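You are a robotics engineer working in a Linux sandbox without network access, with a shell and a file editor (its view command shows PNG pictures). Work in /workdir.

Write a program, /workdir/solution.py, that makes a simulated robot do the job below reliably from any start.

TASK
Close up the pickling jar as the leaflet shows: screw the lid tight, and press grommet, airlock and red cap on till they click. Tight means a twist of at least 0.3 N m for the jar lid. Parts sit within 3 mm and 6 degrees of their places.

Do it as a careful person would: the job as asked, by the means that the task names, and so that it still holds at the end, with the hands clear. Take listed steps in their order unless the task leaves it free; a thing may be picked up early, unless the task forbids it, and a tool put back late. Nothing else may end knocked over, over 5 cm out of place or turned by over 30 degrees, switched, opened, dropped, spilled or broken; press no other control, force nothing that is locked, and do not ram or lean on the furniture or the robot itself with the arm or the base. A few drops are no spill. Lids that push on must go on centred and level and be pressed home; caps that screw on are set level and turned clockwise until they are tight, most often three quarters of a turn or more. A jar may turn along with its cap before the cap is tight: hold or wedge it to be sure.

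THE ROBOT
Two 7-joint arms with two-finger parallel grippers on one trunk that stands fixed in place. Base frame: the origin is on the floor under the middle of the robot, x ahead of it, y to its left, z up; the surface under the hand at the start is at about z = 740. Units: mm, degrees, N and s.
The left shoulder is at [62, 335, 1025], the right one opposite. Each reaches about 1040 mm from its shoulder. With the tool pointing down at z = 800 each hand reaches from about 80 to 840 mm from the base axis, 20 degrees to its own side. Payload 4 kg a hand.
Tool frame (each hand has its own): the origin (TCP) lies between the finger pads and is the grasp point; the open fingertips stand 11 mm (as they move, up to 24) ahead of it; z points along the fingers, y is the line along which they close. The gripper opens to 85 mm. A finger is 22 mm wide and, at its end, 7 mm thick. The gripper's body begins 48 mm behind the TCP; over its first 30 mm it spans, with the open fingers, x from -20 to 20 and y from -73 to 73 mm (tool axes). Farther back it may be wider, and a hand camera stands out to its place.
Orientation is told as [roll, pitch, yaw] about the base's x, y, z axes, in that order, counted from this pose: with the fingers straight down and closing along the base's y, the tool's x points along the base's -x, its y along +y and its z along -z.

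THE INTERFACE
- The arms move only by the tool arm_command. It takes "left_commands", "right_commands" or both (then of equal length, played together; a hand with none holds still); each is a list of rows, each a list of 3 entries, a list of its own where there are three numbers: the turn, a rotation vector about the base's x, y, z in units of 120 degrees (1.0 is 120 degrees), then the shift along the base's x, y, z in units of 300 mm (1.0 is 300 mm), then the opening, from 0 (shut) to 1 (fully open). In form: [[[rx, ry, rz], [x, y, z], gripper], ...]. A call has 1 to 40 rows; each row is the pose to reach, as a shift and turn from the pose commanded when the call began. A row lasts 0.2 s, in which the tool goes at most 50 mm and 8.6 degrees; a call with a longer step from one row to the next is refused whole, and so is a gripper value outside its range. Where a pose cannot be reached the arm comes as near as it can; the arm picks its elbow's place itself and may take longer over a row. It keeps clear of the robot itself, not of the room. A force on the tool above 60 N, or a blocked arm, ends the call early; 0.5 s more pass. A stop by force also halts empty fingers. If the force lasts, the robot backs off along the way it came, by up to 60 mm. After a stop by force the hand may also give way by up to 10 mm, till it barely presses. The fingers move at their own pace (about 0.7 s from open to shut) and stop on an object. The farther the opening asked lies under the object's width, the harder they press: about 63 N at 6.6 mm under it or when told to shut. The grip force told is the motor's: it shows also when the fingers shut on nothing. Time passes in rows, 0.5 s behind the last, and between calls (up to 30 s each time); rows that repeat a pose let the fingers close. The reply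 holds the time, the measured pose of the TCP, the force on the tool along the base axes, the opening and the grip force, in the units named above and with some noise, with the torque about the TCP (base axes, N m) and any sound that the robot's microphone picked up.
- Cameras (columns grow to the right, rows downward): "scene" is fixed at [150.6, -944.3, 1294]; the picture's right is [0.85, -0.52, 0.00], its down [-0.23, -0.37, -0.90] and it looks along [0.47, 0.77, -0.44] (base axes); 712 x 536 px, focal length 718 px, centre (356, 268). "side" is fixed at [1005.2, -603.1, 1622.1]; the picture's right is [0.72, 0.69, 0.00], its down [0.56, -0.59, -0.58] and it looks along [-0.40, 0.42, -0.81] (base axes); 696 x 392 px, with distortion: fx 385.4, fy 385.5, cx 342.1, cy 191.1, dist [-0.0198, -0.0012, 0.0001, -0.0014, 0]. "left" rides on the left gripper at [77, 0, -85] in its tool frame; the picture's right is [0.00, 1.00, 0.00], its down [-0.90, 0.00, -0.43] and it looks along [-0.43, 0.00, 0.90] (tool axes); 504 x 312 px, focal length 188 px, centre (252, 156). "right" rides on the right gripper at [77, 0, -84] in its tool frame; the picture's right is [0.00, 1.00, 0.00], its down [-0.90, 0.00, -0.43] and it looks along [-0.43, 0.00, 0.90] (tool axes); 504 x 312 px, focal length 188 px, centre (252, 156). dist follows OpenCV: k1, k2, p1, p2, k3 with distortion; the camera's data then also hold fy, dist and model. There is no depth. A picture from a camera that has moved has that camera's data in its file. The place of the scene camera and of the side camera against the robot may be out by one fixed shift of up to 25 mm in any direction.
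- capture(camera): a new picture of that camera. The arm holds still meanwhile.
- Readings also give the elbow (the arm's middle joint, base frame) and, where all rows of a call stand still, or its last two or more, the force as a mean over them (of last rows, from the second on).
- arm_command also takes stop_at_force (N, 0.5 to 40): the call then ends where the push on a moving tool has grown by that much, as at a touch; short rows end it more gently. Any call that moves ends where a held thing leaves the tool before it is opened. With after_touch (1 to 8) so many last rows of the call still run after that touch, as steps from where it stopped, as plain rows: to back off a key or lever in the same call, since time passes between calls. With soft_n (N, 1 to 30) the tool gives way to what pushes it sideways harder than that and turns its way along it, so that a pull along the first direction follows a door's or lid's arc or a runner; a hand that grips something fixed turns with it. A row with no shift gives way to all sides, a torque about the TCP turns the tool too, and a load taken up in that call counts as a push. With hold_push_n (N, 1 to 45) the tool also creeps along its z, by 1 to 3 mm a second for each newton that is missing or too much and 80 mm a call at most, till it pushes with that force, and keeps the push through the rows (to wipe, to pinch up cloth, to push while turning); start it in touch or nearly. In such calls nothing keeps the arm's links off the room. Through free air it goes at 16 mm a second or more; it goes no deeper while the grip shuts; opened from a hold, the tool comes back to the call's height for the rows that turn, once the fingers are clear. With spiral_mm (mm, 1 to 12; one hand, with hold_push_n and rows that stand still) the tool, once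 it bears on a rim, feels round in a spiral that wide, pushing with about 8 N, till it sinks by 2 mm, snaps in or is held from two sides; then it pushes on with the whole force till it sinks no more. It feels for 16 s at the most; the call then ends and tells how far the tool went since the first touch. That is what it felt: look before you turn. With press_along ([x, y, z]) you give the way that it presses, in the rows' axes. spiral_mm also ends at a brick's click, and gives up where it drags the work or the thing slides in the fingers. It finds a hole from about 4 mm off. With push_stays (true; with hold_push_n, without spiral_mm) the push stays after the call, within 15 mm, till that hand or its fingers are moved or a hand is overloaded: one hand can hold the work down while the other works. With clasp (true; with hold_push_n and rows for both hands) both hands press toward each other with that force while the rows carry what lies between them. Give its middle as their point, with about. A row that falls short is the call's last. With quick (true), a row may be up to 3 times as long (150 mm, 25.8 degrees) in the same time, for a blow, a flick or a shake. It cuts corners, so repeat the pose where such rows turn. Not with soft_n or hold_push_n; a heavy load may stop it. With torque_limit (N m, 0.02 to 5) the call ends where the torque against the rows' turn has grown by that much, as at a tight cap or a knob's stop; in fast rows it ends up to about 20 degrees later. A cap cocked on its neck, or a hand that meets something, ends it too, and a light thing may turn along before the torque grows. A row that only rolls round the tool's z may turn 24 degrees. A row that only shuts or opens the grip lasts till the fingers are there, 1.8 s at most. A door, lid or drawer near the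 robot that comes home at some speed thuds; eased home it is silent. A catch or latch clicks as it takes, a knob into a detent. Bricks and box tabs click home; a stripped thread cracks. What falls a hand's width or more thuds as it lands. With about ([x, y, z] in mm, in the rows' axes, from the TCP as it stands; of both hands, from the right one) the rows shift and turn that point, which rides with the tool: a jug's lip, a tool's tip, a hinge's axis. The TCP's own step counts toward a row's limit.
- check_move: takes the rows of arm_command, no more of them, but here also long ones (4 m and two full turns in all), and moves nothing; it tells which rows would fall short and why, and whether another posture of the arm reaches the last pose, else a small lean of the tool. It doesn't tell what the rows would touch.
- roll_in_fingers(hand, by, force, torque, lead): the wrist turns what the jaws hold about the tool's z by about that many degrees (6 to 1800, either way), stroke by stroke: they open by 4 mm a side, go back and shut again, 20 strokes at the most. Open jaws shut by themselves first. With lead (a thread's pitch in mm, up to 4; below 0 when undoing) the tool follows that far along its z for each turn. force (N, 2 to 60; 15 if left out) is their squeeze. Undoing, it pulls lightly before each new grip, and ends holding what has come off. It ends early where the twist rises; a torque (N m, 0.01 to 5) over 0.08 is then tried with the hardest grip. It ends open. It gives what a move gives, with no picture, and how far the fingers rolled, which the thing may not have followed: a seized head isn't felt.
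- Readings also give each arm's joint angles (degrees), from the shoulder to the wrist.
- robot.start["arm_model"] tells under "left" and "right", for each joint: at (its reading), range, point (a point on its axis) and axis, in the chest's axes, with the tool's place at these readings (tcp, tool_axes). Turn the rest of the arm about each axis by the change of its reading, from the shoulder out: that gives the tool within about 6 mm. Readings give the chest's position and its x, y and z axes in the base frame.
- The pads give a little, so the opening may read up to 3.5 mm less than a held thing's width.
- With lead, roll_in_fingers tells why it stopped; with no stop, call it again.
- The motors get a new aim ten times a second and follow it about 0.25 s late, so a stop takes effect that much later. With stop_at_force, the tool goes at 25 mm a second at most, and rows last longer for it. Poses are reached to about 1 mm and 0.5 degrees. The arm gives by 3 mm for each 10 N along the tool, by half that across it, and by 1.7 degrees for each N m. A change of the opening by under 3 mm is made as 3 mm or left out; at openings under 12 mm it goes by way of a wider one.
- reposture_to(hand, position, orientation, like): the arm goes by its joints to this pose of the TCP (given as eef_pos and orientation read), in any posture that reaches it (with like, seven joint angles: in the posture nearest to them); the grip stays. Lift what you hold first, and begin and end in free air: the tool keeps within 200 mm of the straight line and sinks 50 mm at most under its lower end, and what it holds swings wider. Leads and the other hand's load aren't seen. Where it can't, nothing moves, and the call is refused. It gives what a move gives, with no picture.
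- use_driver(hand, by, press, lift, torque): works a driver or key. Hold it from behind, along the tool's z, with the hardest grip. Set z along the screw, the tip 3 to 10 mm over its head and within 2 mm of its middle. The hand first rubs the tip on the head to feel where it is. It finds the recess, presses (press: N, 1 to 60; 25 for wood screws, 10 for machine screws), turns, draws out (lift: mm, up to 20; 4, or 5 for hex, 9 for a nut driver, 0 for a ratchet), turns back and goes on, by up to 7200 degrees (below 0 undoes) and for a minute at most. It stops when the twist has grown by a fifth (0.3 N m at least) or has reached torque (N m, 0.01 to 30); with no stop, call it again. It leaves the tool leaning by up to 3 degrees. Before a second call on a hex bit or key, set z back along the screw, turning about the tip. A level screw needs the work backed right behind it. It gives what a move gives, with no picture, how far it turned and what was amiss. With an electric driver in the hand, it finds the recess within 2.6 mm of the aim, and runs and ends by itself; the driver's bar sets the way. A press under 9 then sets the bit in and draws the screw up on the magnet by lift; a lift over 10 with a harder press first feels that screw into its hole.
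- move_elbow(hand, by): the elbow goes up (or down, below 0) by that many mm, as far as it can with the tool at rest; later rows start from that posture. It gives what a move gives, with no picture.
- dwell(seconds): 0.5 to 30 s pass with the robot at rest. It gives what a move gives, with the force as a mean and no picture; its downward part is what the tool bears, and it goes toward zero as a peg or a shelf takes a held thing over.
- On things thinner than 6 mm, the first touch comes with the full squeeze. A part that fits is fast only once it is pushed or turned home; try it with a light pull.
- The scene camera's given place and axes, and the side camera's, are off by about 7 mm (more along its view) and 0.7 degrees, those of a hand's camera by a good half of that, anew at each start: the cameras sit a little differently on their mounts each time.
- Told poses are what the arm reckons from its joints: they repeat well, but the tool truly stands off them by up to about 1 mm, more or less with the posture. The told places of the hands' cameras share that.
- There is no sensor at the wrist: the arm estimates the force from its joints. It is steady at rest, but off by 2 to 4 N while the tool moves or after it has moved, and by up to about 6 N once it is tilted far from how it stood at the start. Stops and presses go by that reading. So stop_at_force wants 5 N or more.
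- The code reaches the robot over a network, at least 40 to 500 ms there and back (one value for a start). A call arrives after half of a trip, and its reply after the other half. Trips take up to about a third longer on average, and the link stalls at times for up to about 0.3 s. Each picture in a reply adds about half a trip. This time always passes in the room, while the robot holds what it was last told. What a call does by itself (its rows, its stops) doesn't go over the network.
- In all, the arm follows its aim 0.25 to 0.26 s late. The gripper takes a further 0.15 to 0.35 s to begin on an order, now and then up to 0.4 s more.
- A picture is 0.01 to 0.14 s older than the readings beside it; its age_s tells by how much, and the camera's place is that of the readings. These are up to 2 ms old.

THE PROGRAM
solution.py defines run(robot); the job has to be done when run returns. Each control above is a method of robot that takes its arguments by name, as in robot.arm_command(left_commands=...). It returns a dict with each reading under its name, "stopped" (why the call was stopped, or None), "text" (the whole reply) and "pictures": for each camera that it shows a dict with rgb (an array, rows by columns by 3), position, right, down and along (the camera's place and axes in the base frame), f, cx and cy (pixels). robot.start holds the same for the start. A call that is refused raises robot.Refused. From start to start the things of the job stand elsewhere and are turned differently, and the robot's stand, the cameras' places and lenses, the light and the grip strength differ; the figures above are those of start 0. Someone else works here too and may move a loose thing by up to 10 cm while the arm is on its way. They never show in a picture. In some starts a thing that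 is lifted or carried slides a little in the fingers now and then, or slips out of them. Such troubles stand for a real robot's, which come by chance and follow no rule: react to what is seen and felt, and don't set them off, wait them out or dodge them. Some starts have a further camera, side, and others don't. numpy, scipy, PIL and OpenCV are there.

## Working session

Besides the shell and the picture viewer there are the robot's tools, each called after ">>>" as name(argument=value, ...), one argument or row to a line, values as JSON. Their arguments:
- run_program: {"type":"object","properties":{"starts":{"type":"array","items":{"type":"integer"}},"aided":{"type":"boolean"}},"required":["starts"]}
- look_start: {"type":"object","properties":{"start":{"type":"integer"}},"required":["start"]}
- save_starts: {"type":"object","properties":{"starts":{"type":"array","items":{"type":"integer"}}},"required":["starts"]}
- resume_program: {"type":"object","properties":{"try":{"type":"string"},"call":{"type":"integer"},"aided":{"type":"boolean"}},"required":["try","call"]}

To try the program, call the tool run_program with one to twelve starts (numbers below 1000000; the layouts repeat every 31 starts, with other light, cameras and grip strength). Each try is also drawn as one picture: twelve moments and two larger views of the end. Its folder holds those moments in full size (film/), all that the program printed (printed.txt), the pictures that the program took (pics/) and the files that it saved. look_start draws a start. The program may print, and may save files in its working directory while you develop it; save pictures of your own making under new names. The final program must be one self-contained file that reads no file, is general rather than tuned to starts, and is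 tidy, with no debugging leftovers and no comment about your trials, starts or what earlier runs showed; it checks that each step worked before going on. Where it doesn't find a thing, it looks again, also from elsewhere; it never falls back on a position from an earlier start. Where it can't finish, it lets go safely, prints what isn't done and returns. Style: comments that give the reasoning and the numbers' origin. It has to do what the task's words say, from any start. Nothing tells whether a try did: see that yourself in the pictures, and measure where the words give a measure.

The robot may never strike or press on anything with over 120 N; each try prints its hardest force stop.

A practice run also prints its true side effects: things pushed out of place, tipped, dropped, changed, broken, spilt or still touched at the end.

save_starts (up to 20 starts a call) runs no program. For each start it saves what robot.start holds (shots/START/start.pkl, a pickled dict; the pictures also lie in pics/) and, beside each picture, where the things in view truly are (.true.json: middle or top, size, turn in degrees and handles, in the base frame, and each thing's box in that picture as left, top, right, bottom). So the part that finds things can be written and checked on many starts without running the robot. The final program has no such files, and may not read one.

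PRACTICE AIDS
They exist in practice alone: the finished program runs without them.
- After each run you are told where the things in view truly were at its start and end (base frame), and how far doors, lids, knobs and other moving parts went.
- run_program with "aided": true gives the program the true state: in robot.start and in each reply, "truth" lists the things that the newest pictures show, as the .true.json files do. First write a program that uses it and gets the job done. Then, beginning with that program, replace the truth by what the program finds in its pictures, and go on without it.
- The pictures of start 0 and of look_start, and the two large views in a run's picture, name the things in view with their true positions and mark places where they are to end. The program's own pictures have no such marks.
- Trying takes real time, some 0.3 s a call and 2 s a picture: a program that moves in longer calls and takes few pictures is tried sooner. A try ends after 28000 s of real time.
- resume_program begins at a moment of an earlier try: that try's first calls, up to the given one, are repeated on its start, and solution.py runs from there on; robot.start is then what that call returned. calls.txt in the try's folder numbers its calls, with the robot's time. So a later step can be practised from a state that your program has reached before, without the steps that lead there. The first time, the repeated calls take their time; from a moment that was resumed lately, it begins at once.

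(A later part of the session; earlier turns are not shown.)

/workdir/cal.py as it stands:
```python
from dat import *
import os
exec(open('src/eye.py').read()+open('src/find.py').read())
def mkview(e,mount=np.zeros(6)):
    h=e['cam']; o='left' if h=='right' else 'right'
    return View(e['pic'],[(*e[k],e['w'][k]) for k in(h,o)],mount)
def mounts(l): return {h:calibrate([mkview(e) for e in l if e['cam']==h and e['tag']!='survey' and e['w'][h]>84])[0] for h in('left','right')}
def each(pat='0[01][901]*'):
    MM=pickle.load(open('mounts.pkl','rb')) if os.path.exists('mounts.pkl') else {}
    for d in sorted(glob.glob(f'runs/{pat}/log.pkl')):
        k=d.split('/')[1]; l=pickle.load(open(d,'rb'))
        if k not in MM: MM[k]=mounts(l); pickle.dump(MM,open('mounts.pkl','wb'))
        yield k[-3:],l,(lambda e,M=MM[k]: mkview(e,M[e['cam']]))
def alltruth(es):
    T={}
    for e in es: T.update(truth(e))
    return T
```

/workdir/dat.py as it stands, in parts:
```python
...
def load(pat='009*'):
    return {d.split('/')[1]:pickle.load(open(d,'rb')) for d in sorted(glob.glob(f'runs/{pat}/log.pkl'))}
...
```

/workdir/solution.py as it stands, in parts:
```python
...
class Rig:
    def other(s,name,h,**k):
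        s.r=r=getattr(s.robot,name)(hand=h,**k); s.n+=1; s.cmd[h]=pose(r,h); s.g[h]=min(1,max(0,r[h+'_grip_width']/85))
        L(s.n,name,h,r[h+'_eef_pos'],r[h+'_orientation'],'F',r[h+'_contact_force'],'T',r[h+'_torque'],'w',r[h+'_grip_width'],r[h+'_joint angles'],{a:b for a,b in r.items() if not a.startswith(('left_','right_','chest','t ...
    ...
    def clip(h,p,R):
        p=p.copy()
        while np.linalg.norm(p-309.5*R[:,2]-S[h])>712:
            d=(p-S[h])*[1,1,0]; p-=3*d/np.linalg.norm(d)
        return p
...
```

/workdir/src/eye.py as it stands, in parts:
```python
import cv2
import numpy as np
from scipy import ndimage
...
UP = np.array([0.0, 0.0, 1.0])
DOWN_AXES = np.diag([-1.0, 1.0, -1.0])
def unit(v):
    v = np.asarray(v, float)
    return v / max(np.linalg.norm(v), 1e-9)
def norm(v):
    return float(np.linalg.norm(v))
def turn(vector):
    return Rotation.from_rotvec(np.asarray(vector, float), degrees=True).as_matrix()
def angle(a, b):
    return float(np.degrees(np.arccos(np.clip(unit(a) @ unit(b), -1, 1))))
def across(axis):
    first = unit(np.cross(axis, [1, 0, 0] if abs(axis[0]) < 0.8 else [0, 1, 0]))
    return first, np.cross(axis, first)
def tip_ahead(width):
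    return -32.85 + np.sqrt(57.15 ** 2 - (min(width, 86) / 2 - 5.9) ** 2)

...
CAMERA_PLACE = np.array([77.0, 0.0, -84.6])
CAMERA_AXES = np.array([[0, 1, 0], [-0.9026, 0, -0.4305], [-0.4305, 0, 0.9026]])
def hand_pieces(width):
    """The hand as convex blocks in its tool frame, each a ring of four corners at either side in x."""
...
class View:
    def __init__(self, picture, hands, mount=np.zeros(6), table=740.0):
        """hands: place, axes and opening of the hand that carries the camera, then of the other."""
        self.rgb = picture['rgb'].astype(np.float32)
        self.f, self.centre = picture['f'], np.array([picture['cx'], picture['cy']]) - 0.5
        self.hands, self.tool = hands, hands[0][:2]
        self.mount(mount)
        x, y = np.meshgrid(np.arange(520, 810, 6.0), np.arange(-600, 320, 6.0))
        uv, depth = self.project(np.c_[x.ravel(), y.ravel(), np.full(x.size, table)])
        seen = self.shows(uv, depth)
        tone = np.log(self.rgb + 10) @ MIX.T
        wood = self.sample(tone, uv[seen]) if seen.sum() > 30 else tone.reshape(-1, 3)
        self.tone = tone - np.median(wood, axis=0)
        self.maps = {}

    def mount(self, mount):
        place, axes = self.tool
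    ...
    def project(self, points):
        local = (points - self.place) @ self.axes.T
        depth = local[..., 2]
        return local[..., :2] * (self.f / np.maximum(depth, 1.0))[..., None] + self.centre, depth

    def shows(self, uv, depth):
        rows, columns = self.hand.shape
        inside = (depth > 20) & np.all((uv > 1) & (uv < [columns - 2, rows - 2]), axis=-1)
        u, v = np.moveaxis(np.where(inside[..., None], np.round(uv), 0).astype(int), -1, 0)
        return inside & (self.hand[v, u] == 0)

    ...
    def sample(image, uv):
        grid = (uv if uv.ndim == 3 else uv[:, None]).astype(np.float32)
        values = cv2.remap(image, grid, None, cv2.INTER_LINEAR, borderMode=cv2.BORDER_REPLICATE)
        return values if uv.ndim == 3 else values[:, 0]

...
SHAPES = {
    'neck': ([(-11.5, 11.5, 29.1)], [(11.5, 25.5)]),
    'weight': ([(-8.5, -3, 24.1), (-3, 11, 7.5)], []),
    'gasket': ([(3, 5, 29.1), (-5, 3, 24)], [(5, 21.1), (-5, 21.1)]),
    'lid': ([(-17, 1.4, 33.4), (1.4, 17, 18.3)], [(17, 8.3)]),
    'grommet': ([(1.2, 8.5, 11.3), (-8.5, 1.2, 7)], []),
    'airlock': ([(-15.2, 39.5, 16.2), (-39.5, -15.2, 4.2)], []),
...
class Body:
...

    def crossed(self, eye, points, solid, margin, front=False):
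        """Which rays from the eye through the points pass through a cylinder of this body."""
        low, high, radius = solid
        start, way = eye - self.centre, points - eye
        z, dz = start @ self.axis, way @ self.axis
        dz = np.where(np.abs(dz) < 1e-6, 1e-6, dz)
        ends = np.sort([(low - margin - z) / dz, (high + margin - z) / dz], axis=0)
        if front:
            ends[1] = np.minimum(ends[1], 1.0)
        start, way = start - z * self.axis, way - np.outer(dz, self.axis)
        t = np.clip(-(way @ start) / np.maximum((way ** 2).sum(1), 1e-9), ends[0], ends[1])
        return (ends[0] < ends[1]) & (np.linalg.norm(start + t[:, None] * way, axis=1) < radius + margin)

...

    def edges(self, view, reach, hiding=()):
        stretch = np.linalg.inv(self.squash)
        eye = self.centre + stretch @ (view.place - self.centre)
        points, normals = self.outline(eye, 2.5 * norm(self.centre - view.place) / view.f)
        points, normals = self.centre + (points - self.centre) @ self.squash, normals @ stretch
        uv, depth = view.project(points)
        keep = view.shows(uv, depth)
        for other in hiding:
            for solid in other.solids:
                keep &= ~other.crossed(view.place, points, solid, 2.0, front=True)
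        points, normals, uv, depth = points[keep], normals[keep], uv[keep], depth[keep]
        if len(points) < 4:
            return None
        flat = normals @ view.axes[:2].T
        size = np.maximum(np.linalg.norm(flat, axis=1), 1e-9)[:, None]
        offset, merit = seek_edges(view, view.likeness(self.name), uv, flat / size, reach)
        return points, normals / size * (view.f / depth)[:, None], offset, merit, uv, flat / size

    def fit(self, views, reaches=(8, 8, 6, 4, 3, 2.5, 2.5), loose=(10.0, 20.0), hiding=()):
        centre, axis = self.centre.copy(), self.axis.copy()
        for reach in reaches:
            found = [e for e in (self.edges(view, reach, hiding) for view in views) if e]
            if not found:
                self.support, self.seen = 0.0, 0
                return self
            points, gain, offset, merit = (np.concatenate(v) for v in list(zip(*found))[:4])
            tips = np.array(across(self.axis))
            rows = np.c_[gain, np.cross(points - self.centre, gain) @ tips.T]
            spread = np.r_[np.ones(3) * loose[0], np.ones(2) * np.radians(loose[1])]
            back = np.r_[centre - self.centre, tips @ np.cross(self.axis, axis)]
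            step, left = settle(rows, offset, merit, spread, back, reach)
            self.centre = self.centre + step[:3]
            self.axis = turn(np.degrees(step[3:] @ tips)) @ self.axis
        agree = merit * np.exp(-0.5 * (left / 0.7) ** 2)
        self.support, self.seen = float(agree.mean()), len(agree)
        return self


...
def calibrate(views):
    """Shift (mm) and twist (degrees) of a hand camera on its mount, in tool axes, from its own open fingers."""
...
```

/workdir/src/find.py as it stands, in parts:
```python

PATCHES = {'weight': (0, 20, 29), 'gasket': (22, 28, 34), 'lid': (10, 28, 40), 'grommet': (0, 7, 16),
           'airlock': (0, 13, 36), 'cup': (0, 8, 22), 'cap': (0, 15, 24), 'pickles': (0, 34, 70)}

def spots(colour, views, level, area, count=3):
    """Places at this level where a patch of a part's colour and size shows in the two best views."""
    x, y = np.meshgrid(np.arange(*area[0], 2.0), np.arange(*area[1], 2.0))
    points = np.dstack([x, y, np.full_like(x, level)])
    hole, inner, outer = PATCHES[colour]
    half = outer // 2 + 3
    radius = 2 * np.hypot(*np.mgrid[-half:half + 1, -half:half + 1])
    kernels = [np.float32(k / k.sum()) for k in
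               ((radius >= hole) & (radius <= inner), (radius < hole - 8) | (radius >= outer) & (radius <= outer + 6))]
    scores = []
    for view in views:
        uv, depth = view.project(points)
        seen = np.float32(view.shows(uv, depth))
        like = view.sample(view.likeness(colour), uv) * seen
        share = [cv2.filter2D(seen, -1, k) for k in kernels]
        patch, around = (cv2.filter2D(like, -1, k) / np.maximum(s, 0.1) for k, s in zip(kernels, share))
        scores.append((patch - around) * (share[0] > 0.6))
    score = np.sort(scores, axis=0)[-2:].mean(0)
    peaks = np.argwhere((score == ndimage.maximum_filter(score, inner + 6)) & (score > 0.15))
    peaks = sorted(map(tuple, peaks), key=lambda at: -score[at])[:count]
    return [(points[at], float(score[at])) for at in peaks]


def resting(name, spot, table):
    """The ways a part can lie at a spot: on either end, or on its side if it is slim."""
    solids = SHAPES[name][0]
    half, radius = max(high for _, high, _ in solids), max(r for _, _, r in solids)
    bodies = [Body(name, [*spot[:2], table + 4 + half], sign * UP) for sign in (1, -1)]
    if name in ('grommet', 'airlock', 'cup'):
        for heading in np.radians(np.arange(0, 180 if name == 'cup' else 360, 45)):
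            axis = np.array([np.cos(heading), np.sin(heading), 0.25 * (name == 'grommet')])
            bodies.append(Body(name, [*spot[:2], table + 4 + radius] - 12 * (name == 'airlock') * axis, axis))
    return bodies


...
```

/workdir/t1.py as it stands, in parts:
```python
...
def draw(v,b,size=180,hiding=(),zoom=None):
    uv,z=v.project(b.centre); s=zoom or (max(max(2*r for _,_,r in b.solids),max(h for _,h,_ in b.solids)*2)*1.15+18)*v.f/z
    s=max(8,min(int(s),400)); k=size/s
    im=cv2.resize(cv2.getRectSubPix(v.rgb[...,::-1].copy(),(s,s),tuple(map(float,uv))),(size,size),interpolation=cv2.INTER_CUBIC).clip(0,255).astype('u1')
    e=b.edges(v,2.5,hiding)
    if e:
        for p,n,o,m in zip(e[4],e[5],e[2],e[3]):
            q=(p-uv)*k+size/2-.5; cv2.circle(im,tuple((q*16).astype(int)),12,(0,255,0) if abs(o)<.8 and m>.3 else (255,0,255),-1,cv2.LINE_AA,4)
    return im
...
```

```bash
cd /workdir && python - <<'E'
s=open('src/eye.py').read()
s=s.replace("""        self.maps = {}

    def mount""","""        self.maps, self.hiding = {}, []

    def mount""")
s=s.replace("def edges(self, view, reach, hiding=()):","def edges(self, view, reach):")
s=s.replace("""        for other in hiding:
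            for solid in other.solids:
""","""        for other in view.hiding:
            for solid in other.solids * (other.name != self.name):
""")
s=s.replace(", loose=(10.0, 20.0), hiding=()):",", loose=(10.0, 20.0)):").replace("self.edges(view, reach, hiding)","self.edges(view, reach)")
s=s.replace("""    def crossed(self""","""    def heights(self):
        \"\"\"Levels of the lowest and the highest point.\"\"\"
        rise = self.axis[2]
        levels = [self.centre[2] + z * rise + side * radius * np.sqrt(max(1 - rise ** 2, 0))
                  for *ends, radius in self.solids for z in ends for side in (1, -1)]
        return min(levels), max(levels)

    def distance(self, points):
        \"\"\"How far each point lies outside the body; negative inside.\"\"\"
        offset = points - self.centre
        z = offset @ self.axis
        out = np.sqrt(np.maximum((offset ** 2).sum(-1) - z ** 2, 0))
        return np.min([outside(np.stack([np.abs(z - (low + high) / 2) - (high - low) / 2, out - radius], -1))
                       for low, high, radius in self.solids], axis=0)

    def skin(self):
        \"\"\"Points on the body's rims.\"\"\"
        return np.vstack([self.centre + z * self.axis + radius * circle(self.axis, 12)
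                          for *ends, radius in self.solids for z in ends])

    def crossed(self""")
s=s.replace("def tip_ahead(","""def circle(axis, count):
    phi = np.linspace(0, 2 * np.pi, count, endpoint=False)
    return np.c_[np.cos(phi), np.sin(phi)] @ np.array(across(axis))
def outside(excess):
    return np.linalg.norm(np.maximum(excess, 0), axis=-1) + np.minimum(excess.max(-1), 0)
def heading(v):
    return float(np.degrees(np.arctan2(v[1], v[0])))
def toward(azimuth):
    return turn(azimuth * UP)[:, 0]
def tip_ahead(""")
s=s.replace("(-8.5, 1.2, 7)], []","(-8.5, 1.2, 7.8)], []").replace("import cv2\n","from collections import namedtuple\nfrom functools import lru_cache\nfrom itertools import product\n\nimport cv2\n")
open('src/eye.py','w').write(s)
s=open('src/find.py').read()
s=s[:s.index('def resting')]+'''def resting(name, spot, floor):
    """The ways a part can lie at a spot: on either end, or on its side if it is slim."""
    solids = SHAPES[name][0]
    half, radius = max(high for _, high, _ in solids), max(r for _, _, r in solids)
    bodies = [Body(name, [*spot[:2], floor + 4 + half], sign * UP) for sign in (1, -1)]
    if name in ('grommet', 'airlock', 'cup'):
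        for azimuth in range(0, 180 if name == 'cup' else 360, 45):
            axis = toward(azimuth) + 0.25 * (name == 'grommet') * UP
            bodies.append(Body(name, [*spot[:2], floor + 4 + radius] - 12 * (name == 'airlock') * axis, axis))
    return bodies


def likeliest(bodies, views, floor):
    """Fit each guess; the best one explains the edges and rests on the floor or on an 8 mm board."""
    def doubt(body):
        astray = max(abs(body.heights()[0] - floor - 4.5) - 7.5, 0)
        return min(0.02 * astray, 0.2) - body.support - 0.015 * (body.axis[2] > 0.9)

    rough = sorted((body.fit(views, (7, 5, 3)) for body in bodies), key=doubt)
    return min((body.fit(views, (4, 3, 2.5, 2.5)) for body in rough[:3]), key=doubt)


def open_end(body, views):
    """Evidence that the cup's open end is the one its axis starts from (above 0) or points to (below 0)."""
    _, high, radius = body.solids[0]
    evidence = 0.0
    for view, sign in product(views, (1, -1)):
        face = body.centre + sign * high * body.axis
        facing = sign * unit(view.place - face) @ body.axis
        uv, depth = view.project(face + np.multiply.outer([0.45 * radius, radius - 1.3], circle(body.axis, 24)))
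        if facing > 0.3 and view.shows(uv, depth).mean() > 0.9:
            middle, rim = np.median(view.sample(view.tone, uv)[..., 2], axis=1)
            evidence += sign * facing * np.clip(0.33 - (rim - middle), -0.2, 0.2)
    return evidence


def find(name, views, floor, area, others):
    """The part as it rests in an area, or None. Spots that other known things explain are passed over."""
    found = []
    for spot, score in spots(name, views, floor + 4 + PATCHES[name][3], area):
        if score > 0.4 and all(other.distance(spot) > 0 for other in others):
            body = likeliest(resting(name, spot, floor), views, floor)
            if body.support > 0.3:
                found.append((score * (body.support + 0.5), body))
    if not found:
        return None
    body = max(found, key=lambda pair: pair[0])[1]
    if name == 'cup' and open_end(body, views) < 0:
        body.axis = -body.axis
    return body
'''
s=s.replace("""PATCHES = {'weight': (0, 20, 29), 'gasket': (22, 28, 34), 'lid': (10, 28, 40), 'grommet': (0, 7, 16),
           'airlock': (0, 13, 36), 'cup': (0, 8, 22), 'cap': (0, 15, 24), 'pickles': (0, 34, 70)}""",
"""PATCHES = {'weight': (0, 20, 29, 9), 'gasket': (22, 28, 34, 5), 'lid': (10, 28, 40, 16), 'grommet': (0, 7, 16, 9),
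           'airlock': (0, 13, 36, 16), 'cup': (0, 8, 22, 14), 'cap': (0, 15, 24, 6), 'pickles': (0, 34, 70, 56)}""").replace("hole, inner, outer = PATCHES[colour]","hole, inner, outer, _ = PATCHES[colour]")
open('src/find.py','w').write(s)
E
sed -i 's/e=b.edges(v,2.5,hiding)/e=b.edges(v,2.5)/' t1.py
cat > src/arms.py <<'E'


# ------------------------------------------------------------------ the arms

SHOULDERS = {'left': np.array([62.0, 335.0, 1025.0]), 'right': np.array([62.0, -335.0, 1025.0])}
OTHER = {'left': 'right', 'right': 'left'}
WRIST_TO_TCP = 309.5    # both from the arm model; a straight arm spans 735 from shoulder to wrist,
REACH = 718.0           # and the last 17 mm are left out because the elbow gets too fast there
FULL_OPENING = 85.0

Pose = namedtuple('Pose', 'place axes')


class Trouble(Exception):
    """A step did not go as planned; the text says what was seen or felt."""


def leaning(lean, azimuth):
    """Tool axes with the fingers tipped from straight down toward an azimuth and the camera on top."""
    return turn(azimuth * UP) @ turn([0, -lean, 0]) @ np.diag([1.0, -1.0, -1.0])


def moved(pose, shift):
    return Pose(pose.place + shift, pose.axes)


def backed(pose, distance):
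    return moved(pose, -distance * pose.axes[:, 2])


def stretch(hand, pose):
    return norm(pose.place - WRIST_TO_TCP * pose.axes[:, 2] - SHOULDERS[hand])


def within_reach(hand, pose):
    """The pose, drawn level toward the shoulder as far as the arm needs."""
    arm = pose.place - WRIST_TO_TCP * pose.axes[:, 2] - SHOULDERS[hand]
    flat = arm * [1, 1, 0]
    return moved(pose, -unit(flat) * max(norm(flat) - np.sqrt(max(REACH ** 2 - arm[2] ** 2, 0)), 0))


def lean_and_twist(hand, pose):
    """The tool's lean (a rotation vector), and its twist from 'camera away from the shoulder'.

    Joint 7 ends at 175 degrees either side of that, so no move may twist through 180.
    """
    lean = unit(np.cross(-UP, pose.axes[:, 2])) * angle(-UP, pose.axes[:, 2])
    twist = heading(turn(-lean) @ pose.axes[:, 0]) - heading(pose.place - SHOULDERS[hand])
    return lean, (twist + 180) % 360 - 180


def line(hand, start, goal, step=40.0):
    """Rows from one pose to another, each under the interface's 50 mm and 8.6 degrees."""
    ends = []
    for pose in (start, goal):
        lean, twist = lean_and_twist(hand, pose)
        ends.append(np.r_[pose.place, lean, twist + heading(pose.place - SHOULDERS[hand])])
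    way = ends[1] - ends[0]
    count = int(max(norm(way[:3]) / step, (norm(way[3:6]) + abs(way[6])) / 8)) + 1
    return [Pose(row[:3], turn(row[3:6]) @ leaning(0, row[6])) for row in np.linspace(*ends, count + 1)[1:]]


def turn_between(first, second):
    return Rotation.from_matrix(second @ first.T).as_rotvec(degrees=True)


class Arms:
    """The robot's calls in terms of poses. Rows start from the measured pose, so errors do not add up."""

    def __init__(self, robot):
        self.robot, self.reading = robot, robot.start
        self.asked = {hand: FULL_OPENING for hand in SHOULDERS}
        self.clicks = 0

    def note(self, reply):
        """Keep the readings and count the fits that are home: one snaps in, and pops if it comes out."""
        self.reading = reply
        heard = str(reply.get('heard'))
        self.clicks += heard.count('snap') - heard.count('pop')
        return reply['stopped'] or next((key for key in reply if 'out of reach' in key), None)

    def read(self, hand, what):
        return np.array(self.reading[f'{hand}_{what}'], float)

    def pose(self, hand):
        axes = Rotation.from_euler('xyz', self.read(hand, 'orientation'), degrees=True).as_matrix() @ DOWN_AXES
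        return Pose(self.read(hand, 'eef_pos'), axes)

    def width(self, hand):
        return float(np.clip(self.read(hand, 'grip_width'), 0, FULL_OPENING))

    def rows(self, hand, poses, start):
        opening = min(self.asked[hand] / FULL_OPENING, 1.0)
        return {f'{hand}_commands': [[(turn_between(start.axes, pose.axes) / 120).tolist(),
                                      ((pose.place - start.place) / 300).tolist(), opening] for pose in poses]}

    def follow(self, hand, poses, **limits):
        """Play the poses; returns why that ended early, or None. A call turns less than half a turn."""
        start, poses = self.pose(hand), list(poses)
        while poses:
            count = next((i for i, pose in enumerate(poses)
                          if i == 40 or norm(turn_between(start.axes, pose.axes)) > 155), len(poses))
            ended = self.note(self.robot.arm_command(**self.rows(hand, poses[:count], start), **limits))
            if ended:
                return ended
            start, poses = poses[count - 1], poses[count:]
        return None

    def go(self, hand, poses):
        """A move through free air, with a last still row so that a picture may follow."""
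        ended = self.follow(hand, poses + poses[-1:])
        if ended:
            raise Trouble(f'a move of the {hand} hand ended early ({ended})')

    def straight(self, hand, goal, step=20.0):
        self.go(hand, line(hand, self.pose(hand), goal, step))

    def feel(self, hand, goal, step):
        """Move till the tool touches something or arrives; returns the distance that is left.

        The force estimate drifts by up to 4 N in a move, so a stop at 6 N counts only if one at 9 N confirms it.
        """
        for force in (6, 9):
            if not self.follow(hand, line(hand, self.pose(hand), goal, step), stop_at_force=force):
                break
        return norm(goal.place - self.pose(hand).place)

    def nudge(self, hand, shift=np.zeros(3), twist=np.zeros(3)):
        """Change the commanded pose a little, keeping whatever load the arm bears, and rest there."""
        here = self.pose(hand)
        return self.follow(hand, [Pose(here.place + shift, turn(twist) @ here.axes)] * 3)

    def grip(self, hand, opening):
        if abs(opening - self.asked[hand]) > 0.5:
            self.asked[hand] = opening
            self.follow(hand, [self.pose(hand)])

    def can_follow(self, hand, poses):
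        poses = poses[::-(len(poses) // 40 + 1)][::-1]
        reply = self.robot.check_move(**self.rows(hand, poses, self.pose(hand)))
        return not any('would fall short' in key for key in reply)


# ------------------------------------------------------------------ keeping clear

# What is fixed on the bench, as boxes (x, y and z ranges) from the foot of the jar, whose holder is screwed down.
FURNITURE = np.array([
    [(-58, 58), (-58, 58), (-50, 26)],          # the holder
    [(-41, 41), (-41, 41), (-50, 95)],          # the jar below its neck
    [(122, 400), (-900, 440), (150, 268)],      # the leaflets, whose tops overhang
    [(150, 400), (-900, 440), (-50, 268)],
    [(-36, 16), (-800, -475), (-50, 92)],       # the water filter's cartridges
    [(-155, -90), (-800, -515), (-50, 118)],    # its spout and fittings
    [(-137, -73), (-800, -500), (-50, 9)]], float)


@lru_cache(maxsize=None)
def hand_points(width):
    """Points 25 mm apart or less all over the hand, and the room each wants: more, the farther from the tips."""
    points = []
    for (first, second, third, fourth), other_side in hand_pieces(width):
        sizes = (norm(other_side[0] - first), norm(second - first), norm(fourth - first))
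        for a, b, c in product(*(np.linspace(0, 1, int(size / 25) + 2) for size in sizes)):
            if {a, b, c} & {0, 1}:
                points.append((1 - c) * (first + b * (second - first)) + c * (fourth + b * (third - fourth))
                              + a * (other_side[0] - first))
    points = np.array(points)
    return points, np.clip(1.5 + 0.12 * (tip_ahead(width) - points[:, 2]), 1.5, 10)


def placed(points, poses):
    return np.array([pose.place + points @ pose.axes.T for pose in poses])
E
cat > src/job.py <<'E'


# ------------------------------------------------------------------ the parts

# width: the diameter taken; ask: the opening asked for; zone: where that diameter lies along the axis;
# level: how far along the axis the pads reach; slant: the most that the fingers may differ from the axis.
Grip = namedtuple('Grip', 'width ask zone level slant')
# seat: height of the part's middle over the jar's rim; base: what it is lined up with; slack: how far above its
# seat it may be let go; top: the grip for setting it in; under: a grip from its other end, along the reversed axis.
Part = namedtuple('Part', 'label seat base slack top under')
PARTS = {
    'weight': Part('glass weight', -12, 'neck', 4, Grip(15.5, 0, (-3, 11), -0.5, 40), Grip(49, 0, (3, 11), 3, 30)),
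    'gasket': Part('gasket', -1, 'neck', 7, Grip(58, 38, (0, 5), -3.5, 30), Grip(58, 38, (-5, 5), -3.5, 30)),
    'lid': Part('lid', 13, 'gasket', 4, Grip(38, 0, (2, 17), 4, 40), Grip(67, 0, (-1, 17), 3, 30)),
    'grommet': Part('grommet', 21.5, 'lid', 6, Grip(23, 19, (1, 8.5), 0, 80), Grip(16, 12.5, (-1, 8.5), 0.5, 30)),
    'airlock': Part('airlock', 45.5, 'grommet', 5, Grip(33.5, 0, (-15, 39), -3, 110), Grip(8.4, 0, (16, 39), 22, 30)),
    'cup': Part('float cup', 58.5, 'lid', 32, Grip(21, 18, (-16, 16), 6, 100), Grip(21, 18, (-16, 16), 5, 100)),
    'cap': Part('red cap', 82.5, 'lid', 4, Grip(41, 0, (-5, 5), -3.5, 40), Grip(41, 0, (-5, 5), -3.5, 30)),
}
JAR_HEIGHT = 115.0
LID_PITCH, LID_TRAVEL = 4.0, 8.0
WORK_AREA = ((470, 850), (-700, 380))

Grasp = namedtuple('Grasp', 'cost hand grip slant side opening pose')


def half_height(name):
    return max(high for _, high, _ in SHAPES[name][0])


def grasp_pose(body, grip, slant, side, opening, floor):
    """The tool's pose for a grip, and how many mm of the part's axis then lie between the pads."""
    axis = body.axis if grip is PARTS[body.name].top else -body.axis
    side = unit(side - (side @ axis) * axis)
    sin, cos = np.sin(np.radians(slant)), np.cos(np.radians(slant))
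    x, z = sin * axis + cos * side, sin * side - cos * axis
    axes = np.c_[x, np.cross(z, x), z]
    closed = min(grip.width, grip.ask or grip.width)
    tip = tip_ahead(closed)
    # The pad's leading corner lies half a pad (11 mm) short of the axis from above, and 8 mm past it from the side.
    corner = body.centre + grip.level * axis + (19 * slant / 90 - 11) * side
    pose = Pose(corner + 11 * x - tip * z, axes)
    if z[2] < -0.5:
        sunk = max(np.max(floor + room - placed(points, [pose])[0, :, 2])
                   for points, room in (hand_points(round(closed)), hand_points(round(opening))))
        pose = backed(pose, max(sunk, 0) / -z[2])
    core = (body.centre + np.outer(np.arange(*grip.zone, 0.5), axis) - pose.place) @ axes
    return pose, 0.5 * np.sum((np.abs(core[:, 0]) < 10.5) & (core[:, 2] < tip - 1))


class Job:
    def __init__(self, robot):
        self.robot, self.arms = robot, Arms(robot)
        self.mounts = {hand: np.zeros(6) for hand in SHOULDERS}
        self.table, self.rim = 740.0, None
        self.loose = {}     # parts lying about, as last seen
        self.stack = {}     # the neck and what is on it
        self.held = {}      # hand: the part in that hand's tool frame
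        self.taken = {}     # hand: the grasp it holds that part with

    # -------------------------------------------------------------- looking

    def look(self, hand):
        picture = self.robot.capture(camera=hand)['pictures'][hand]
        hands = [(*self.arms.pose(h), self.arms.width(h)) for h in (hand, OTHER[hand])]
        view = View(picture, hands, self.mounts[hand], self.table)
        view.hiding = [*self.stack.values(), *(self.in_hand(h) for h in self.held)]
        return view

    def in_hand(self, hand):
        """Where the held part is now. Rubber is squashed between the pads."""
        part, (place, axes) = self.held[hand], self.arms.pose(hand)
        squashed = max(1 - self.arms.width(hand) / self.taken[hand].grip.width, 0) * (part.name in ('gasket', 'grommet'))
        return Body(part.name, place + axes @ part.centre, axes @ part.axis,
                    np.eye(3) - squashed * np.outer(axes[:, 1], axes[:, 1]))

    def hold(self, hand, body):
        """Note a part's pose in a hand. Flat pads keep a round part midway between them and parallel to them."""
        place, axes = self.arms.pose(hand)
        self.held[hand] = Body(body.name, (body.centre - place) @ axes * [1, 0, 1], body.axis @ axes * [1, 0, 1])

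    def get_ready(self):
        """Bring each arm into the posture with joint 7 mid-range, and find how its camera sits."""
        for hand, side in (('left', 1), ('right', -1)):
            self.arms.note(self.robot.reposture_to(hand=hand, position=[480, 300 * side, 1000],
                                                   orientation=[0, 0, 180], like=[0, 25, 0, 80, 0, 75, 0]))
        for hand, y in (('left', 90), ('right', -350)):
            views = []
            for shift in (0, -70, 70):
                # At this lean the fingers show against the table top.
                self.travel(hand, Pose(np.array([640, y + shift, 985]), leaning(55, 0)))
                views.append(self.look(hand))
                self.mounts[hand], share = calibrate(views)
                if share > 0.8:
                    break

    def survey(self, x, lean):
        """Four pictures from about 320 mm above the table, which cover all that the hands can reach."""
        views = []
        for hand, stops in (('right', (-240, -460)), ('left', (-20, 200))):
            for y in stops:
                self.travel(hand, Pose(np.array([x, y, 985]), leaning(lean, 0)))
                views.append(self.look(hand))
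            self.park(hand)
        return views

    def search(self, names):
        """Survey the table till the jar and these parts are found, each time from other places."""
        for name in names:
            self.loose.pop(name, None)
        for x, lean in ((620, 10), (560, 25), (660, 15)):
            views = self.survey(x, lean)
            if self.rim is None:
                self.find_jar(views)
            if self.rim is None:
                continue
            for name in names:
                body = self.loose.get(name) or find(name, views, self.table, WORK_AREA, self.loose.values())
                if body:
                    self.loose[name] = body
            if all(name in self.loose for name in names):
                return
        if self.rim is None or names[0] not in self.loose:
            raise Trouble('it is nowhere to be seen' if self.rim is not None else 'the jar is nowhere to be seen')

    def find_jar(self, views):
        for spot, _ in spots('pickles', views, self.table + PATCHES['pickles'][3], WORK_AREA, 1):
            level = self.table + JAR_HEIGHT - half_height('neck')
            neck = max((Body('neck', [spot[0] + x, spot[1] + y, level]).fit(views, loose=(8, 0.3))
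                        for x, y in product((-10, 0, 10), (-24, -12, 0, 12, 24))), key=lambda body: body.support)
            if neck.support > 0.2:
                self.stack['neck'] = Body('neck', neck.centre)
                self.rim = neck.centre + half_height('neck') * UP
                self.table = self.rim[2] - JAR_HEIGHT

    def vantage(self, hand, body, views):
        """A pose from which the hand's camera sees a part about 35 degrees off the vertical, and from a new side."""
        forward = heading(body.centre - SHOULDERS[hand])
        points, room = hand_points(FULL_OPENING)
        choices = []
        for bearing, lean, height in product(range(90, 271, 45), (25, 40, 55), (180, 240)):
            way = toward(forward + bearing)
            eye, axes = body.centre + 130 * way + height * UP, leaning(lean, forward)
            pose = Pose(eye - axes @ CAMERA_PLACE, axes)
            right, down, along = CAMERA_AXES @ ((body.centre - eye) @ axes)
            if stretch(hand, pose) < REACH and abs(right) < along and -0.65 * along < down < 0.08 * along + 0.25 * abs(right):
                cost = 10 * max(np.max(room + 15 - self.clearance(placed(points, [pose]), body.name)), 0)
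                cost += 3 * max(15 - self.clearance(np.linspace(body.centre + 0.15 * (eye - body.centre), eye, 20), body.name).min(), 0)
                cost += sum(40 * max(way @ unit((view.place - body.centre) * [1, 1, 0]), 0) for view in views)
                cost += norm(pose.place - self.arms.pose(hand).place) / 20 + height / 6 + lean / 5
                cost -= 60 * abs(way @ body.axis) * (body.name == 'cup' and abs(open_end(body, views)) < 0.05)
                choices.append((cost, pose))
        if not choices:
            raise Trouble('it lies out of reach')
        return min(choices, key=lambda choice: choice[0])[1]

    def locate(self, name, hand):
        """Look at a loose part from two sides. Pictures from before somebody moved it are dropped."""
        self.park(OTHER[hand])
        self.arms.asked[hand] = FULL_OPENING
        views = []
        for _ in range(6):
            body = self.loose[name]
            self.travel(hand, self.vantage(hand, body, views))
            view = self.look(hand)
            others = [other for other in self.loose.values() if other is not body]
            if not self.still_there(body, view):
                views, body = [], find(name, [view], self.table, around(body.centre, 140), others)
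            views.append(view)
            body = body and find(name, views, self.table, around(body.centre, 40), others)
            if not body:
                del self.loose[name]
                raise Trouble('it is not where it was seen')
            self.loose[name] = body
            if len(views) > 2 or len(views) == 2 and (name != 'cup' or abs(open_end(body, views)) > 0.05):
                return views
        raise Trouble('it does not show twice in the same place')

    @staticmethod
    def still_there(body, view):
        again = Body(body.name, body.centre, body.axis).fit([view], (5, 4, 3, 2.5), loose=(2, 4))
        return again.support > 0.5 * body.support and norm(np.cross(again.centre - body.centre, unit(body.centre - view.place))) < 5

    # -------------------------------------------------------------- moving about

    def clearance(self, points, but=None):
        """How far each point is from the bench's furniture, the jar and the loose parts."""
        if self.rim is None:
            return points[..., 2] - self.table - JAR_HEIGHT
        foot = self.rim - JAR_HEIGHT * UP
        gaps = [outside(np.abs(points - foot - box.mean(1)) - (box[:, 1] - box[:, 0]) / 2) for box in FURNITURE]
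        gaps += [body.distance(points) for body in (*self.loose.values(), *self.stack.values()) if body.name != but]
        return np.min(gaps, axis=0)

    def route(self, hand, start, goal, load=None):
        """Rows that rise, cross and come down, drawn back toward the shoulder if that keeps them clearer."""
        points, _ = hand_points(round(max(self.arms.asked[hand], self.arms.width(hand))))
        if load:
            points = np.vstack([points, load.skin()])
        best = None
        for pull, rise in sorted(product((0, 70, 140), range(0, 281, 40)), key=lambda pair: 1.5 * pair[0] + pair[1]):
            level = min(start.place[2], goal.place[2]) + rise
            corners = [within_reach(hand, moved(end, max(level - end.place[2], 0) * UP
                                                - pull * toward(heading(end.place - SHOULDERS[hand])))) for end in (start, goal)]
            poses = []
            for first, second in zip([start, *corners], [*corners, goal]):
                # The motors run 0.25 s late, so a corner is only turned cleanly if its row is repeated.
                poses += [within_reach(hand, pose) for pose in line(hand, first, second)] + [second]
            poses = poses[:-1]
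            world = placed(points, [start, *poses])
            # The board's peg, 34 high, has the table's colour and is not looked for: it is flown over everywhere.
            gaps = np.minimum(self.clearance(world), world[..., 2] - self.table - 25).min(1)
            gone = np.array([[norm(pose.place - end.place) for end in (start, goal)] for pose in [start, *poses]])
            wanted = np.minimum(20, (gaps[[0, -1]] - 2 + 0.25 * gone).min(1))
            lacking = max(np.max(wanted - gaps), 0)
            if best is None or lacking < best[0] - 1:
                best = lacking, poses
            if lacking == 0:
                break
        return best[1]

    def travel(self, hand, goal):
        self.arms.go(hand, self.route(hand, self.arms.pose(hand), goal, self.held.get(hand)))

    def park(self, hand):
        """Off the table's front edge, on the hand's own side, where the other arm never comes."""
        home = Pose(np.array([450, 1.15 * SHOULDERS[hand][1], 980]), leaning(25, 0))
        if norm(self.arms.pose(hand).place - home.place) > 20:
            self.travel(hand, home)

    def bearing(self, hand):
        """The azimuth along which a hand comes to the jar: from its shoulder, but well to its own side."""
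        side = np.sign(SHOULDERS[hand][1])
        return -side * max(-side * heading(self.rim - SHOULDERS[hand]), 28)

    def hover(self, name):
        """Where a part's middle is when it hangs 10 mm over what it goes on."""
        top = max(body.heights()[1] for body in self.stack.values())
        return np.array([*self.rim[:2], top + 10 + half_height(name)])

    def upright(self, hand, part, centre):
        """The pose that holds a part, given in the tool frame, upright at a place."""
        closing = np.cross(toward(self.bearing(hand)), UP)
        own = unit(np.array([0, 1, 0]) - part.axis[1] * part.axis)
        axes = np.c_[UP, closing, np.cross(UP, closing)] @ np.array([part.axis, own, np.cross(part.axis, own)])
        return Pose(centre - axes @ part.centre, axes)

    def watch(self, hand, level):
        """Put a hand's camera 185 mm from the jar's axis, at right angles to the working hand.

        At a lean of 85 degrees it sees from 30 mm above its own level to 140 mm below; any lower than
        80 mm over the rim, and the hand would hang among the loose parts.
        """
        azimuth = -60 * np.sign(SHOULDERS[hand][1])
        axes = leaning(85, azimuth)
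        eye = np.array([*self.rim[:2], max(level, self.rim[2] + 80)]) - 185 * toward(azimuth)
        self.arms.asked[hand] = FULL_OPENING
        self.travel(hand, Pose(eye - axes @ CAMERA_PLACE, axes))

    # -------------------------------------------------------------- picking up

    def grasps(self, body, grips, hands=tuple(SHOULDERS), suits=lambda pose: True):
        """All ways to take a part, cheapest first. Costs count about a point for each mm of lacking room."""
        part, floor, found = PARTS[body.name], self.floor_under(body), []
        for grip in grips:
            axis = body.axis if grip is part.top else -body.axis
            steepest = np.cross(axis, np.cross(axis, UP)) if abs(axis[2]) < 0.99 else across(axis)[0]
            for slant, roll in product(range(10, grip.slant + 1, 10), range(0, 360, 15)):
                side = turn(roll * axis) @ unit(steepest)
                for spare in (14, 7):
                    opening = min(grip.width + spare, FULL_OPENING)
                    lean = angle(np.sin(np.radians(slant)) * side - np.cos(np.radians(slant)) * axis, -UP)
                    if lean > 50 and floor < self.table + 50 and not self.held:
                        continue
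                    pose, contact = grasp_pose(body, grip, slant, side, opening, floor)
                    if contact < 2.5 or not suits(pose):
                        continue
                    points, room = hand_points(round(opening))
                    costs = {hand: self.strain(hand, body, pose, grip is part.top) for hand in hands}
                    if min(costs.values()) < np.inf:
                        way_in = placed(points, [backed(pose, back) for back in (0, 20, 50)])
                        lacking = np.max(room + 3 - self.clearance(way_in, body.name))
                        cost = 4 * max(lacking - 3, 0) + max(lacking, 0) + 20 / contact + (14 - spare) / 2
                        cost += (lean / 25) ** 2 * (not self.held) + (slant / 60) ** 2
                        found += [Grasp(cost + strain, hand, grip, slant, side, opening, pose) for hand, strain in costs.items()]
        return sorted((grasp for grasp in found if grasp.cost < np.inf), key=lambda grasp: grasp.cost)

    def floor_under(self, body):
        """The level that the fingers must stay above: a tilted part leans on a board's edge from the table."""
        return max(body.heights()[0] - 2.5 * (body.name == 'weight'), self.table - 1) - 0.5

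    def strain(self, hand, body, pose, onward):
        """What it costs an arm to take a part so and, if it goes onward, to hold it over the jar."""
        spans = [stretch(hand, pose), stretch(hand, backed(pose, 50))]
        if onward:
            part = Body(body.name, (body.centre - pose.place) @ pose.axes, body.axis @ pose.axes)
            spans.append(stretch(hand, self.upright(hand, part, self.hover(body.name))))
        twist = abs(lean_and_twist(hand, pose)[1])
        if max(spans) > REACH or twist > 172:
            return np.inf
        return max(max(spans) - 690, 0) / 10 + (twist / 70) ** 2 + max(twist - 150, 0) / 4

    def choose(self, body, grasps):
        """The cheapest of the grasps that the robot agrees it can reach."""
        tried = []
        for grasp in grasps:
            hand = grasp.hand
            if any(hand == other.hand and norm(turn_between(grasp.pose.axes, other.pose.axes)) < 14 for other in tried):
                continue
            near = backed(grasp.pose, 50)
            if self.arms.can_follow(hand, self.route(hand, self.arms.pose(hand), near) + line(hand, near, grasp.pose)):
                return grasp
            tried.append(grasp)
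            if len(tried) == 12:
                break
        raise Trouble('no grip on it can be reached')

    def take(self, body, grasp, views):
        """Go near, look once more, feel the way in and close. False if the fingers met something first."""
        hand, arms = grasp.hand, self.arms
        arms.asked[hand] = grasp.opening
        self.travel(hand, backed(grasp.pose, 50))
        view = self.look(hand)
        if not self.still_there(body, view):
            raise Trouble('it moved while the hand was on its way')
        body = squared(Body(body.name, body.centre, body.axis).fit([*views, view], (3, 2.5, 2.5), loose=(3, 5)))
        pose, _ = grasp_pose(body, grasp.grip, grasp.slant, grasp.side, grasp.opening, self.floor_under(body))
        arms.straight(hand, backed(pose, 40))
        if arms.feel(hand, pose, 5) > 3:
            arms.straight(hand, backed(pose, 50))
            return False
        arms.grip(hand, grasp.grip.ask)
        self.taken[hand] = grasp
        if not self.gripping(hand):
            raise Trouble(f'the fingers closed to {arms.width(hand):.0f} mm without it')
        self.loose.pop(body.name, None)
        self.hold(hand, body)
        return True

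    def gripping(self, hand):
        """Whether the fingers press on something of the right size; the pads give by up to 3.5 mm."""
        grip, width = self.taken[hand].grip, self.arms.width(hand)
        return self.arms.read(hand, 'grip_force') > 1 and (grip.ask or grip.width) - 4 < width < grip.width + 3

    def options(self, body):
        part = PARTS[body.name]
        return self.grasps(body, [part.top]) or self.grasps(body, [part.under])

    def fetch(self, name):
        """Pick a part up; returns the hand that holds it ready to be set in."""
        if name not in self.loose:
            self.search([name])
        rough = self.options(squared(self.loose[name]))
        hand = rough[0].hand if rough else min(SHOULDERS, key=lambda h: norm(SHOULDERS[h] - self.loose[name].centre))
        views = self.locate(name, hand)
        body = squared(self.loose[name])
        grasps = sorted(self.options(body), key=lambda grasp: grasp.cost + 2 * (grasp.hand != hand))
        for _ in range(4):
            grasp = self.choose(body, grasps)
            self.park(OTHER[grasp.hand])
            if self.take(body, grasp, views):
                return grasp.hand if grasp.grip is PARTS[name].top else self.hand_over(grasp.hand)
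            # A board's edge or the peg is under a finger: come in turned by 30 degrees or more.
            grasps = [other for other in grasps if abs(other.pose.axes[:, 1] @ grasp.pose.axes[:, 1]) < 0.87]
        raise Trouble('something is in the way of the fingers')

    def hand_over(self, giver):
        """Turn a part over: the other hand takes it from the far end, with its fingers across the giver's."""
        arms, taker, part = self.arms, OTHER[giver], self.held[giver]
        side = np.sign(SHOULDERS[giver][1])
        points, room = hand_points(round(arms.width(giver)))
        own = np.array([part.axis, [0, 1, 0], np.cross(part.axis, [0, 1, 0])])
        meetings = []
        for y, roll in product((-170, 170), range(0, 360, 45)):
            # Both hands lie level over the table's front half, high enough for their wrists to clear the parts.
            body = Body(part.name, [580, self.rim[1] + y, self.table + 200], [0, -side, 0])
            closing = turn(roll * body.axis) @ UP
            axes = np.c_[body.axis, closing, np.cross(body.axis, closing)] @ own
            pose = Pose(body.centre - axes @ part.centre, axes)
            cost = self.strain(giver, body, pose, False) + 4 * max(np.max(room + 15 - self.clearance(placed(points, [pose]))), 0)
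            if cost < np.inf and axes[2, 0] > -0.5:
                grasps = self.grasps(body, [PARTS[part.name].top], [taker],
                                     lambda other: abs(other.axes[:, 1] @ closing) < 0.1 and other.axes[2, 0] > -0.5)
                if grasps:
                    meetings.append((cost + grasps[0].cost, pose))
        meetings = (pose for _, pose in sorted(meetings, key=lambda meeting: meeting[0]))
        pose = next((pose for pose in meetings if arms.can_follow(giver, self.route(giver, arms.pose(giver), pose, part))), None)
        if pose is None:
            raise Trouble('the hands cannot meet to turn it over')
        self.travel(giver, pose)
        views = [self.look(giver)]
        self.refit(giver, views)
        body, closing = self.in_hand(giver), arms.pose(giver).axes[:, 1]
        grasps = self.grasps(body, [PARTS[part.name].top], [taker],
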